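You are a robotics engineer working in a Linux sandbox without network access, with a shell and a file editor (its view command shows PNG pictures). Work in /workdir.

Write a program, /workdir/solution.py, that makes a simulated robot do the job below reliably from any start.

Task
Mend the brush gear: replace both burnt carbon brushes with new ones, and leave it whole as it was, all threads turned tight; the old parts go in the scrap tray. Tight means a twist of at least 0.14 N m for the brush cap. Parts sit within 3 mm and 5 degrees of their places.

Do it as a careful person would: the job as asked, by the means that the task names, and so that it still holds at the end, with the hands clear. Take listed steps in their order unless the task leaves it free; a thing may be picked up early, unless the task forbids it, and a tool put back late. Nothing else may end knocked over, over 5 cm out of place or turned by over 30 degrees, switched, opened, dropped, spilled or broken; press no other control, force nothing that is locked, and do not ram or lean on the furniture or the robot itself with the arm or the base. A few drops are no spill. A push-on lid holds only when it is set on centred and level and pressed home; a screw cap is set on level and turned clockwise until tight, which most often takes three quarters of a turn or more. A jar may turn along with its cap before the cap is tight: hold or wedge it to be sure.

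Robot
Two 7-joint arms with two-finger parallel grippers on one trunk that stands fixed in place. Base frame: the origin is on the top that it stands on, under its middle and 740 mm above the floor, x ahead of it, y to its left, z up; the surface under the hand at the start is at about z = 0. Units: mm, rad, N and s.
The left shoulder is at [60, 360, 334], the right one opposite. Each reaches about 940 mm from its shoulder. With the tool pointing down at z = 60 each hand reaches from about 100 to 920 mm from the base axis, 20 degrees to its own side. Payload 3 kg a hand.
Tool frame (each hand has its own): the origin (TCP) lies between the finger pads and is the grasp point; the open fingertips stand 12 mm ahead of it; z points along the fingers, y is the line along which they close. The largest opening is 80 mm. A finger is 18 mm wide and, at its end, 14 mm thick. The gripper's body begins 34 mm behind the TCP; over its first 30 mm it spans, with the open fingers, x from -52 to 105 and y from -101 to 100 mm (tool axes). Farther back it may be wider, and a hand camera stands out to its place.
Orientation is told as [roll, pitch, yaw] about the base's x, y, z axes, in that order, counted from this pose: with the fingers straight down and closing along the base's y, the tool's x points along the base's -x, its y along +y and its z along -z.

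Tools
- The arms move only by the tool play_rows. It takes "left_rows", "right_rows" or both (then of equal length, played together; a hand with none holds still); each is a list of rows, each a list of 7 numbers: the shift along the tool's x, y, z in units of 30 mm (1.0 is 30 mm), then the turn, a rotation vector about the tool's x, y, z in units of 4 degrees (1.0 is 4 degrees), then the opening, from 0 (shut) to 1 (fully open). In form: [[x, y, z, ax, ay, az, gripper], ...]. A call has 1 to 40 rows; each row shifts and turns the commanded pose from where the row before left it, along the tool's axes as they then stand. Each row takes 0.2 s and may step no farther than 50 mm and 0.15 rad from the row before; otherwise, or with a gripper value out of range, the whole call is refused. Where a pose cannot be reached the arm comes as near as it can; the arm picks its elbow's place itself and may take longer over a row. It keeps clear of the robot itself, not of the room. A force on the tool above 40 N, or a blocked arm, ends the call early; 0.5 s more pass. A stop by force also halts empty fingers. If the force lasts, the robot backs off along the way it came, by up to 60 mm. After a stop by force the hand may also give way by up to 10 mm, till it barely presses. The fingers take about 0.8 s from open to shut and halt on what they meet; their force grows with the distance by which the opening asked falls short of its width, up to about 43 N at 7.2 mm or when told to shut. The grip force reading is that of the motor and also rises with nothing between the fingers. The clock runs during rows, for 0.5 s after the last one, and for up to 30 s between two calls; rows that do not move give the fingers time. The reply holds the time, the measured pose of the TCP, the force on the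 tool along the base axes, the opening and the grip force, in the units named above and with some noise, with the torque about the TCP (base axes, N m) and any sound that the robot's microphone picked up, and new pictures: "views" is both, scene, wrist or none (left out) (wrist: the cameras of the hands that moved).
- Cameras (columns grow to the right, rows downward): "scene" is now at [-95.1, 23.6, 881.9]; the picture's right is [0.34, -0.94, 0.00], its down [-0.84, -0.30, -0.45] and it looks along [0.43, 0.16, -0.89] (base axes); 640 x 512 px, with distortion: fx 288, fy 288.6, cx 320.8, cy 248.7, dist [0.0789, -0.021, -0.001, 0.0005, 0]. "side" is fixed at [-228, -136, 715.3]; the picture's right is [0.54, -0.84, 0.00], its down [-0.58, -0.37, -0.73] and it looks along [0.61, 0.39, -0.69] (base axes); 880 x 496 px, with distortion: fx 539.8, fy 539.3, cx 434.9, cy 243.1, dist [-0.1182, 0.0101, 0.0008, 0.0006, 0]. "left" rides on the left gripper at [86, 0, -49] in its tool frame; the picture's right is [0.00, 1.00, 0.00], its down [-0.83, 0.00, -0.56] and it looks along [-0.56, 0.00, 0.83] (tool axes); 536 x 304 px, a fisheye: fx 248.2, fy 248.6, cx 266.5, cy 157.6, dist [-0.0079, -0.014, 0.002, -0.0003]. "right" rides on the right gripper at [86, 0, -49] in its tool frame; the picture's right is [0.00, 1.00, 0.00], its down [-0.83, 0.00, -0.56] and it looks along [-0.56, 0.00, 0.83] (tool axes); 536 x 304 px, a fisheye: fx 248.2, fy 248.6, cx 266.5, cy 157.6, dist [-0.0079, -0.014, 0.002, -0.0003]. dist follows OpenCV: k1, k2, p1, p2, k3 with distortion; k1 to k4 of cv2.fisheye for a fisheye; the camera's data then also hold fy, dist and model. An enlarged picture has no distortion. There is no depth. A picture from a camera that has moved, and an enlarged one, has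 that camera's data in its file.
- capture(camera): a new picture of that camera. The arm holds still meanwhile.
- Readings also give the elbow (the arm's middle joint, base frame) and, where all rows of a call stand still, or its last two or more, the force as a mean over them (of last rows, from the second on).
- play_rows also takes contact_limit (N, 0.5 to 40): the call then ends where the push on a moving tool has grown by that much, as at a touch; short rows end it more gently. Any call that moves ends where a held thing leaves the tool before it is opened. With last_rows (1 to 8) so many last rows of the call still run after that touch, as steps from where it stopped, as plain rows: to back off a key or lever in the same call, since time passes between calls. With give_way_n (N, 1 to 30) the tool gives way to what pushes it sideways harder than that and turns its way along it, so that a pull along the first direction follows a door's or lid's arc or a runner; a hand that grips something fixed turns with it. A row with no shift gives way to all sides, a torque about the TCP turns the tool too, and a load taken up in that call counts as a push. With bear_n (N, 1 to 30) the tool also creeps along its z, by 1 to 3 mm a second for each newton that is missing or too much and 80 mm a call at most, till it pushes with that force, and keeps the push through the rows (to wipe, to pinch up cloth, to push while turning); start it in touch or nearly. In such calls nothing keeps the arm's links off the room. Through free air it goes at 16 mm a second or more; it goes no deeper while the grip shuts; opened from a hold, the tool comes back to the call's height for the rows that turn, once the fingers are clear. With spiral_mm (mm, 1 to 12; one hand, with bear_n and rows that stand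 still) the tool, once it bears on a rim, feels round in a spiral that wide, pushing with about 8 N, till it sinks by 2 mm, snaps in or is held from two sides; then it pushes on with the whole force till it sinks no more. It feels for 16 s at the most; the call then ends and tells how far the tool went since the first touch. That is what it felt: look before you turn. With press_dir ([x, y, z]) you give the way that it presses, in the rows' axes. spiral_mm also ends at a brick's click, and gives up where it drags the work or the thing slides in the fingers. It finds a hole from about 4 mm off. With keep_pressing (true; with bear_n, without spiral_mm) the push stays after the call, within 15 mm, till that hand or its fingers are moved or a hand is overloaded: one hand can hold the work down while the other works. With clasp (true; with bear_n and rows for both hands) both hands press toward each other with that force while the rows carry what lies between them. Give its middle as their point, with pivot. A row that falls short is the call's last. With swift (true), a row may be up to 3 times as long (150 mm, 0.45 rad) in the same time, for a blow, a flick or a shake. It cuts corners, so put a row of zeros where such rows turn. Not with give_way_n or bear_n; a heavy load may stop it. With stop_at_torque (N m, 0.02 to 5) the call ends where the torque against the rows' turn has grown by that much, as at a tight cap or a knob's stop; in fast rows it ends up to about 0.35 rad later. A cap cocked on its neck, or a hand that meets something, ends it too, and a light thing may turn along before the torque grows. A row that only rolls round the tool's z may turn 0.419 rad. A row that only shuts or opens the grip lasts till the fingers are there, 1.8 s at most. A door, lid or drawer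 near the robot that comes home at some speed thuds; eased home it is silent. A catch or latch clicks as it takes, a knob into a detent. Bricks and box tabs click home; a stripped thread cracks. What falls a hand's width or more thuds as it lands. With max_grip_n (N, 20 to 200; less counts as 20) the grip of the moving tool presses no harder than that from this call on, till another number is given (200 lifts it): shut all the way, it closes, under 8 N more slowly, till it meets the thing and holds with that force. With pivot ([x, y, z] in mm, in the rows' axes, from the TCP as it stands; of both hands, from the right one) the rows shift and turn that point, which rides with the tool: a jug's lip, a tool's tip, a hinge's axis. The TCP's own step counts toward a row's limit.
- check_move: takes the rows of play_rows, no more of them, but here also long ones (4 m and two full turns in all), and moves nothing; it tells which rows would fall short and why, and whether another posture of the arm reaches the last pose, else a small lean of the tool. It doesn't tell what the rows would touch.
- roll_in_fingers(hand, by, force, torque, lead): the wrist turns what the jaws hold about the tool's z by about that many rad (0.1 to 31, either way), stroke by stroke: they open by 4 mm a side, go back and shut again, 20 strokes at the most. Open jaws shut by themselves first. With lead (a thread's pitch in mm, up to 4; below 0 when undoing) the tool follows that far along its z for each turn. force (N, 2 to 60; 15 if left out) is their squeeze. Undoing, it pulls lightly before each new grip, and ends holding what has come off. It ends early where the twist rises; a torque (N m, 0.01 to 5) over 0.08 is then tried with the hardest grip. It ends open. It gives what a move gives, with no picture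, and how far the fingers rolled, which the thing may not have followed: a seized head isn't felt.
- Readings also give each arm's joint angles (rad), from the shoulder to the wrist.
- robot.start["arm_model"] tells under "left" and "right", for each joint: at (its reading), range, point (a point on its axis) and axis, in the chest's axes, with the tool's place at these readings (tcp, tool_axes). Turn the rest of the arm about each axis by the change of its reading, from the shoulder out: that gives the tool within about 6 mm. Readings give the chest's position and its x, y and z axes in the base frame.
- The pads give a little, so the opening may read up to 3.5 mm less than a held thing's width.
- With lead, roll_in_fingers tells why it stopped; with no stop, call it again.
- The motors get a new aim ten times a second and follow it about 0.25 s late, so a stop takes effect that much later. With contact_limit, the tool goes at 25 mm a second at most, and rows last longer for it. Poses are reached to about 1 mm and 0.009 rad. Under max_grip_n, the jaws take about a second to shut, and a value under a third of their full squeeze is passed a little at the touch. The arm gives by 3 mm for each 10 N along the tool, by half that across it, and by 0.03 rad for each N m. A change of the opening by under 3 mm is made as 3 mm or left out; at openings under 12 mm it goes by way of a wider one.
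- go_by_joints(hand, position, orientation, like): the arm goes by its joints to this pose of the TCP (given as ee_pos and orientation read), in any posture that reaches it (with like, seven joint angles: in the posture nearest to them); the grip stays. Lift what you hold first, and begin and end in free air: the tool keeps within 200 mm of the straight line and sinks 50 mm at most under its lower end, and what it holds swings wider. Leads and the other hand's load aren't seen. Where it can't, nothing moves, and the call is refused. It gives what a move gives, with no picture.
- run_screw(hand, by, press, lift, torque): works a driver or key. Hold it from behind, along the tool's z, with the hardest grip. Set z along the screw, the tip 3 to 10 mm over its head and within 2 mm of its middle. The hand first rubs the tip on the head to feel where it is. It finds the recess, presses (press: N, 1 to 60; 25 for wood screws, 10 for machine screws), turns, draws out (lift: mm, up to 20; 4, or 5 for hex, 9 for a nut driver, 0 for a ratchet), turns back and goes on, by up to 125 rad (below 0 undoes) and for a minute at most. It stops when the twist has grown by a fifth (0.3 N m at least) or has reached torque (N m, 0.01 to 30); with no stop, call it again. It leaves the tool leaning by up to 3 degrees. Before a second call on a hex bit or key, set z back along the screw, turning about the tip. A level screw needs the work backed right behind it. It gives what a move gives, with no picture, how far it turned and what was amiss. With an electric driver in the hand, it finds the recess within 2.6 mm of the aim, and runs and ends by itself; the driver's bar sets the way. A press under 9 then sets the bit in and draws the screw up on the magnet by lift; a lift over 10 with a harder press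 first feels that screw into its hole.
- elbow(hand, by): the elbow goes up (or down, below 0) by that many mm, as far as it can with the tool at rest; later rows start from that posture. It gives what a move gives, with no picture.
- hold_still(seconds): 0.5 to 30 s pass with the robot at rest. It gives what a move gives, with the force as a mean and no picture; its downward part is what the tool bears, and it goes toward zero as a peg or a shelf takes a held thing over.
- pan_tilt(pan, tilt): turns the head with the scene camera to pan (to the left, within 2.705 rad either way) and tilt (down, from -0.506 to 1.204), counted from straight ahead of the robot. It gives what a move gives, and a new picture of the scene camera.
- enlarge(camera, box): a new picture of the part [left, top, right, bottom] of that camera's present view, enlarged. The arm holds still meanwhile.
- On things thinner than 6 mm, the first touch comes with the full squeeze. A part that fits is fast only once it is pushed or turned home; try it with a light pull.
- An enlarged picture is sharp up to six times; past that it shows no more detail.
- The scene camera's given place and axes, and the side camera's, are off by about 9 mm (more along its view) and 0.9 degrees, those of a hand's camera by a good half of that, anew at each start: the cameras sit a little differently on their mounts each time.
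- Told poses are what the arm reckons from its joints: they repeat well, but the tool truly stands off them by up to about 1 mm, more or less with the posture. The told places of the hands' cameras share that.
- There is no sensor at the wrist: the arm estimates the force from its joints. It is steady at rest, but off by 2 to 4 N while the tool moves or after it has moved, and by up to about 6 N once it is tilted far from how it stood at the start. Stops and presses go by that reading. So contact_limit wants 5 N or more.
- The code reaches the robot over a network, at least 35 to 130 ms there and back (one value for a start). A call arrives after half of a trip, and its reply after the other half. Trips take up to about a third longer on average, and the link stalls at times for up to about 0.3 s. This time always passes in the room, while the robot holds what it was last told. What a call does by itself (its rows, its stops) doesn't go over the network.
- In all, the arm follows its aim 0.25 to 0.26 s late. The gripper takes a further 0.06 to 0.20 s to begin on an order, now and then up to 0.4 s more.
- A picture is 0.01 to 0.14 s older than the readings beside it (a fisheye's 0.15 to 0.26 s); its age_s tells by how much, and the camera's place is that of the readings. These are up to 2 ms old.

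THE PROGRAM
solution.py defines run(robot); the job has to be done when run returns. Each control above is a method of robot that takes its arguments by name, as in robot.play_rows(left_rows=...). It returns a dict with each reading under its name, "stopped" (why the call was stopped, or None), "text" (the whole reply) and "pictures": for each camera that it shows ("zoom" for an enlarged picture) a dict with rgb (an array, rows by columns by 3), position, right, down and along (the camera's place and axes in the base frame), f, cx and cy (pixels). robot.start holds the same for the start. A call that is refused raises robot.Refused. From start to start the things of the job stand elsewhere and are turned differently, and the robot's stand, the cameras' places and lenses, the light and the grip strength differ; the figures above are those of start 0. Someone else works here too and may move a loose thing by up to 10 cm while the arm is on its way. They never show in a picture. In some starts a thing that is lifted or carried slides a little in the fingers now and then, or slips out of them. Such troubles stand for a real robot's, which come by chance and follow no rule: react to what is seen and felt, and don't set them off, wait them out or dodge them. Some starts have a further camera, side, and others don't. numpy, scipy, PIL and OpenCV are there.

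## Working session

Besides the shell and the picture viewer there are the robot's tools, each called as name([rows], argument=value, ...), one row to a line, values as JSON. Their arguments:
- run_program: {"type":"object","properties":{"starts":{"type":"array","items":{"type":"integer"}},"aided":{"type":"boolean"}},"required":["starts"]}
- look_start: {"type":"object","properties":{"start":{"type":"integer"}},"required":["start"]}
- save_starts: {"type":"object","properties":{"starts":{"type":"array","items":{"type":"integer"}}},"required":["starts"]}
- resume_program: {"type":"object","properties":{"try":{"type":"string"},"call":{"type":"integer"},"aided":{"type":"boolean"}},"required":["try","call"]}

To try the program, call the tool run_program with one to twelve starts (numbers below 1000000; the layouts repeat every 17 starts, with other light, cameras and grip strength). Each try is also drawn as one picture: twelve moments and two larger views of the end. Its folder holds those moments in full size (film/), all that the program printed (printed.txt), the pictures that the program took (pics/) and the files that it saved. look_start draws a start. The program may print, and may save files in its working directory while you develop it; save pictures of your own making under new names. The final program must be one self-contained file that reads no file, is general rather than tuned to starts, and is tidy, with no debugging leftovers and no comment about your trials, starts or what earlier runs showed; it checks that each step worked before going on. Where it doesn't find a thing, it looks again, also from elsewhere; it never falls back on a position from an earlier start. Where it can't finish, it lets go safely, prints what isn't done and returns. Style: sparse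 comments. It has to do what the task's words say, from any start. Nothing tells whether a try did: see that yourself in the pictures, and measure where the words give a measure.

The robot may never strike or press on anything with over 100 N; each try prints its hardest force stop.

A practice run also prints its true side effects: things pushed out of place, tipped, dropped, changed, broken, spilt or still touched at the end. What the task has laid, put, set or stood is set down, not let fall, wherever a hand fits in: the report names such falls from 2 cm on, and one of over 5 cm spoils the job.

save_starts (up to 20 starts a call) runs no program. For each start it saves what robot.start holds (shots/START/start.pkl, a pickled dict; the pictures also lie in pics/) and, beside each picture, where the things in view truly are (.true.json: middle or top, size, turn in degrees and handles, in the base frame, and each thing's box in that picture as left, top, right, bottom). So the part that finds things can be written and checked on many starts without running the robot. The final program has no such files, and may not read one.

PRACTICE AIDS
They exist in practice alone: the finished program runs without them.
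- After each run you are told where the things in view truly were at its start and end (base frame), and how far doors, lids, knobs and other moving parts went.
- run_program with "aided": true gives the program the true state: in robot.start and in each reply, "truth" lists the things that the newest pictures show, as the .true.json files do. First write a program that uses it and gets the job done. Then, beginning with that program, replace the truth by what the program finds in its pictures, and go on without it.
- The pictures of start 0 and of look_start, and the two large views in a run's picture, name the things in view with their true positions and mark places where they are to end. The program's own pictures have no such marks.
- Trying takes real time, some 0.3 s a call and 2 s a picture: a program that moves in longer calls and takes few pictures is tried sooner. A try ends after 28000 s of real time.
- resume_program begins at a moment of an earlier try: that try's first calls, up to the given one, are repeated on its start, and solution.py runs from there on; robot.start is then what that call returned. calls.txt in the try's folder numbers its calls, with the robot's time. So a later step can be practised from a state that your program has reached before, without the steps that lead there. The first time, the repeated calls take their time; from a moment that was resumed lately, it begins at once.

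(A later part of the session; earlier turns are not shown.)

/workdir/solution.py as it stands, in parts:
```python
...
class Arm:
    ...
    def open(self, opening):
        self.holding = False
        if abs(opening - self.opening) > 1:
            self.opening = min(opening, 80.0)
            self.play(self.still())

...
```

View /workdir/tmp/caps.png

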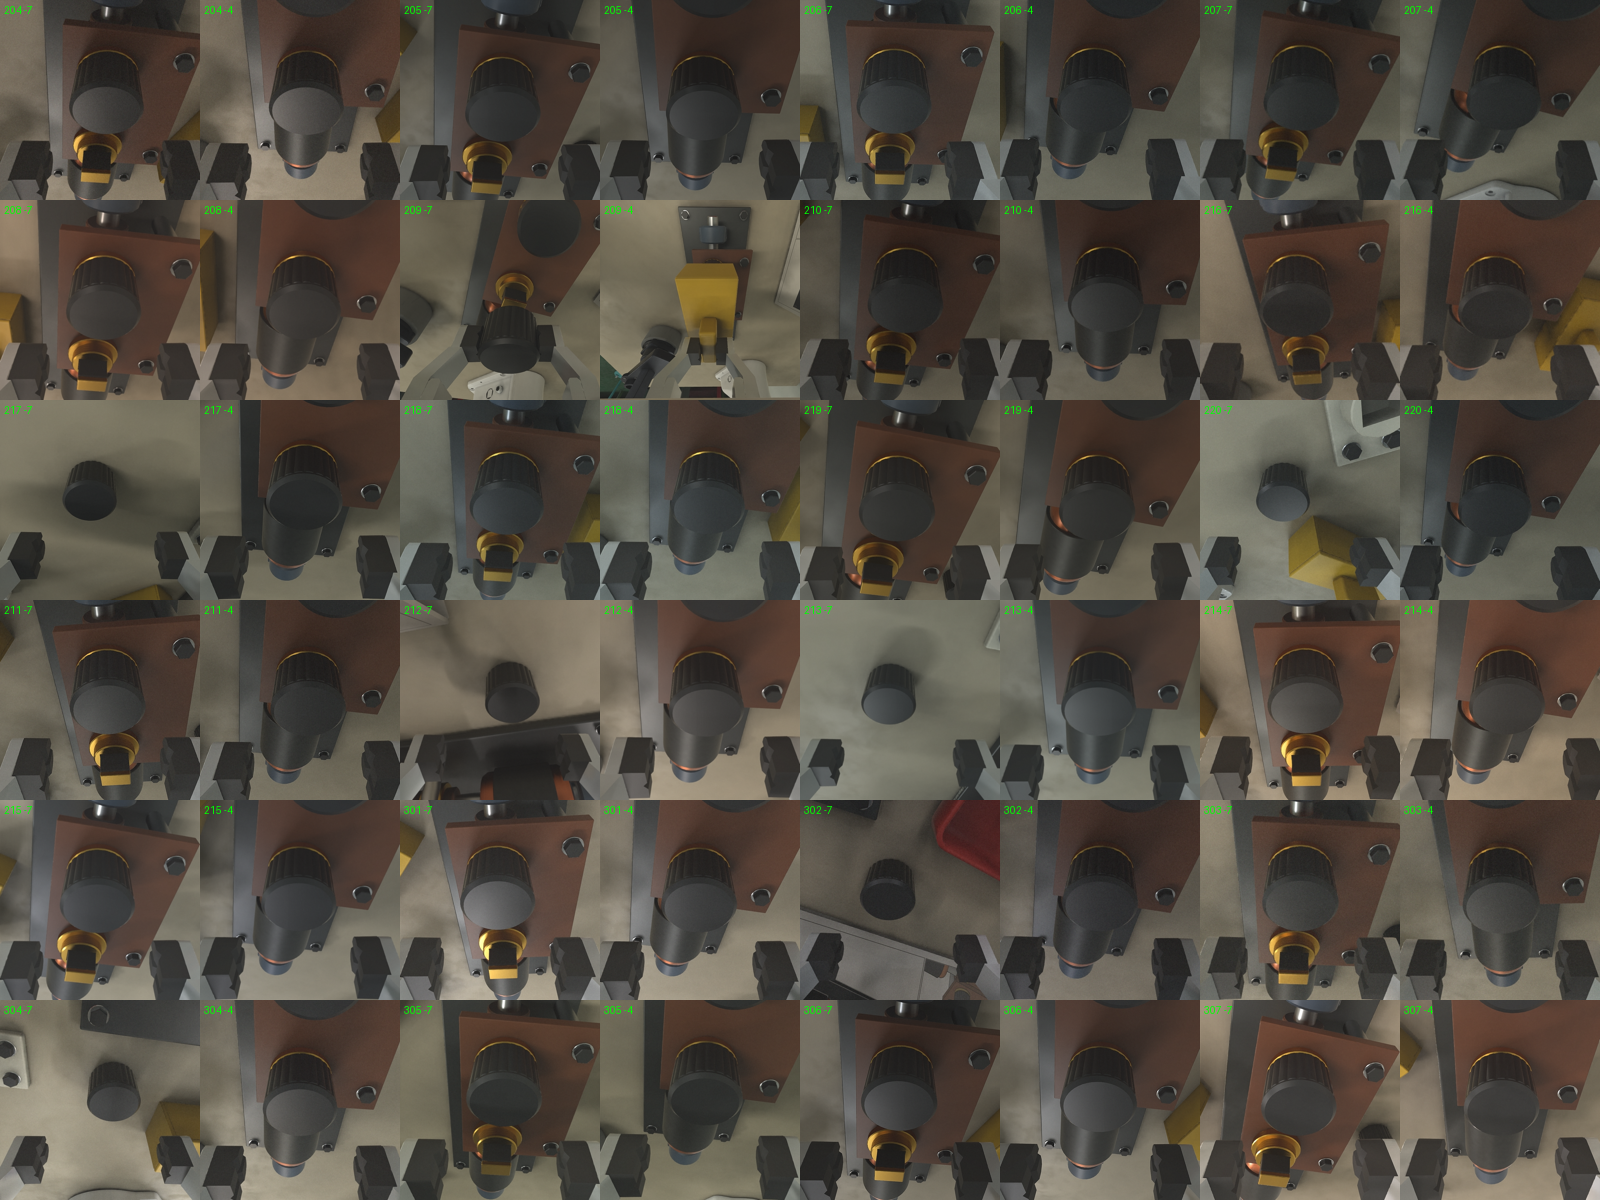

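```bash
cd /workdir && python - <<'E'
import glob
from PIL import Image, ImageDraw
runs=['runs/091_start209','runs/091_start217','runs/091_start220','runs/092_start212','runs/092_start213','runs/092_start302','runs/092_start304']
S=190;n=10
W=Image.new('RGB',(S*n,S*len(runs)))
for r,run in enumerate(runs):
    P=sorted(glob.glob(run+'/pics/*_zoom.png'))
    calls=[int(l.split()[0]) for l in open(run+'/calls.txt') if 'enlarge' in l]
    for i,k in enumerate(range(-10,0)):
        im=Image.open(P[k]).resize((S,S)); ImageDraw.Draw(im).text((4,4),run[-3:]+' #%d'%calls[k],fill=(0,255,0)); W.paste(im,(i*S,r*S))
W.save('tmp/caps2.png')
E
sed -n 1700,1784p solution.py; sed -n 1261,1280p solution.py
```

```text
            slot, share = fit([view], HOLDER, holder, vec(2, 2, 0, 0, 0, 0), 2)
            goal = self.goal_for(seat.moved((slot.p - holder.p) * (share > 0.5)))
            arm.go(shifted(goal, 43 * UP), step=10)
            arm.go(shifted(goal, 34 * UP), step=5, contact_limit=8)
            arm.go(shifted(goal, -2 * UP), step=2, contact_limit=6)
            if arm.at.p[2] > goal[2] + 3:
                arm.play(arm.still(2), bear_n=10, spiral_mm=3, press_dir=(-UP @ arm.axes).tolist())
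            if arm.at.p[2] > goal[2] + 6:
                return False
            felt, brush.pose = arm.at.p[2] < goal[2] + 3, brush.seat
            self.let_go(arm.width)
            return self.sits(brush, felt)

        self.mount(brush, push_in, rad(25))

    def screw_on(self, k):
        arm, cap = self.arm, self.caps[k]
        seat = cap.seat
        start = arm.mid_yaw(seat.p) + STROKE / 2

        def set_on():
            turned = Pose(seat.p, rot_z(start - self.goal_for(seat)[3]) @ seat.R)
            if self.hover(turned, 42) is None:
                return False
            goal = self.goal_for(turned)
            if not arm.go(shifted(goal, 28 * UP), step=5, contact_limit=8):
                arm.go(shifted(goal, 4 * UP), step=2, contact_limit=5)
            if arm.at.p[2] > goal[2] + 13:
                return False
            cap.pose = seat
            turns = self.tighten(seat, start)
            self.let_go(CAP.widths[0] - 9)
            return turns is not None and self.sits(cap, turns > 2.3)

        self.mount(cap, set_on)

    def tighten(self, seat, start):
        """Turns a cap till the twist stops it twice running; returns how many turns it took, or None."""
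        arm, stops, turned = self.arm, 0, 0.0
        for _ in range(14):
            arm.shut(*CAP.widths, GENTLE_GRIP)
            stopped = arm.roll(STROKE, 0, 0.41 if turned < 2 and not stops else 0.2, bear_n=5, stop_at_torque=TIGHT)
            turn = start - arm.here[3]
            turned += turn / FULL
            stops = 0 if "torque" not in str(stopped) else stops + 1 if turn < rad(35) else 1
            arm.open(46)
            if stops > 1:
                return turned
            arm.roll(-turn)
            arm.go(np.r_[seat([0, 0, CAP.hold + max(0, 8.5 - CAP_LEAD * turned)]), start, 0])
        return None

    def put_on_guard(self):
        arm, guard = self.arm, self.guard

        def press_on():
            if self.hover(guard.seat, 54) is None:
                return False
            goal = self.goal_for(guard.seat)
            arm.go(shifted(goal, 44 * UP), step=10)
            if arm.go(shifted(goal, 10 * UP), step=5, contact_limit=8):
                return False
            arm.go(shifted(goal, -6 * UP), step=1.5, contact_limit=8)
            for force in (18, 26, 30, 30):
                if "snap" not in arm.reply["text"]:
                    arm.play(arm.still(8), bear_n=force)
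            if "snap" not in arm.reply["text"]:
                return False
            guard.pose = guard.seat
            self.let_go(arm.width, 70)
            return self.sits(guard, True)

        self.mount(guard, press_on)


def run(robot):
    job = Job(robot)
    steps = list(job.steps())
    for done, (name, step) in enumerate(steps):
        try:
            step()
        except Exception as why:
            job.give_up()
            print(f"Stopped: {why}. Not done: {', '.join(name for name, _ in steps[done:])}.")
            return
    def goal_for(self, pose):
        return self.arm.goal_of(pose * self.grip.inv())

    def hover(self, pose, height):
        """Brings the held thing over a pose and looks at it; returns the view, or None if it has slid in the fingers."""
        arm, kind = self.arm, self.held.kind
        self.travel(shifted(self.goal_for(pose), height * UP))
        view = arm.look(arm.at(self.load).mean(0), 1.3 * kind.size + 22)
        paint(view, self.room.tint)
        own = copy.copy(view)
        own.told, own.levels = arm.at.inv() * view.told, {}
        grip, slid = in_hand(own, kind, self.grip)
        # What keeps sliding is fitted as it is held.
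        if slid and self.held.slides < 2:
            self.held.slides += 1
            return None
        self.grip = grip
        view.cover(arm.at(self.load))
        return view
```

View /workdir/tmp/caps2.png

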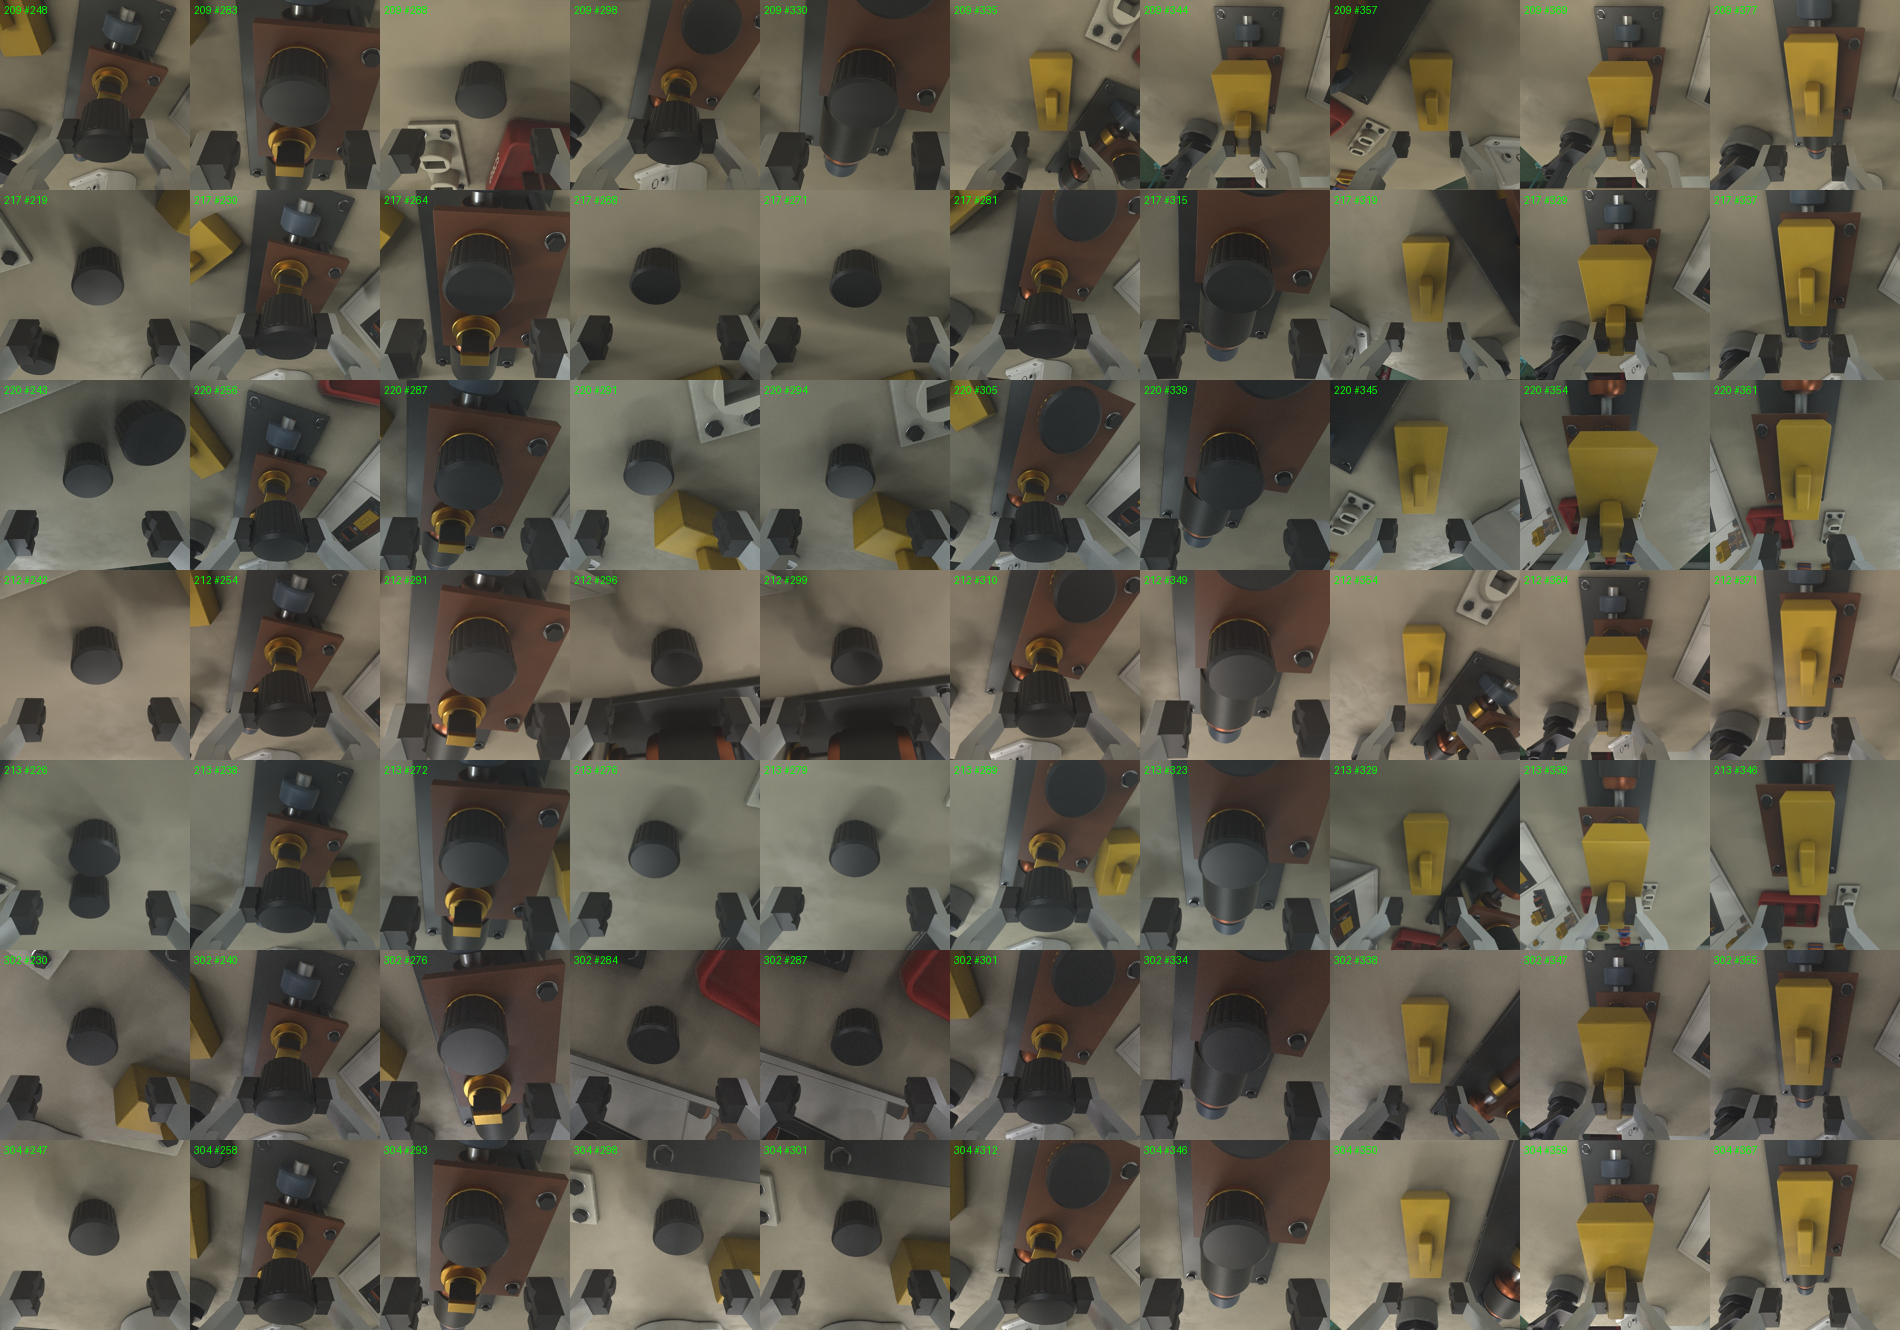

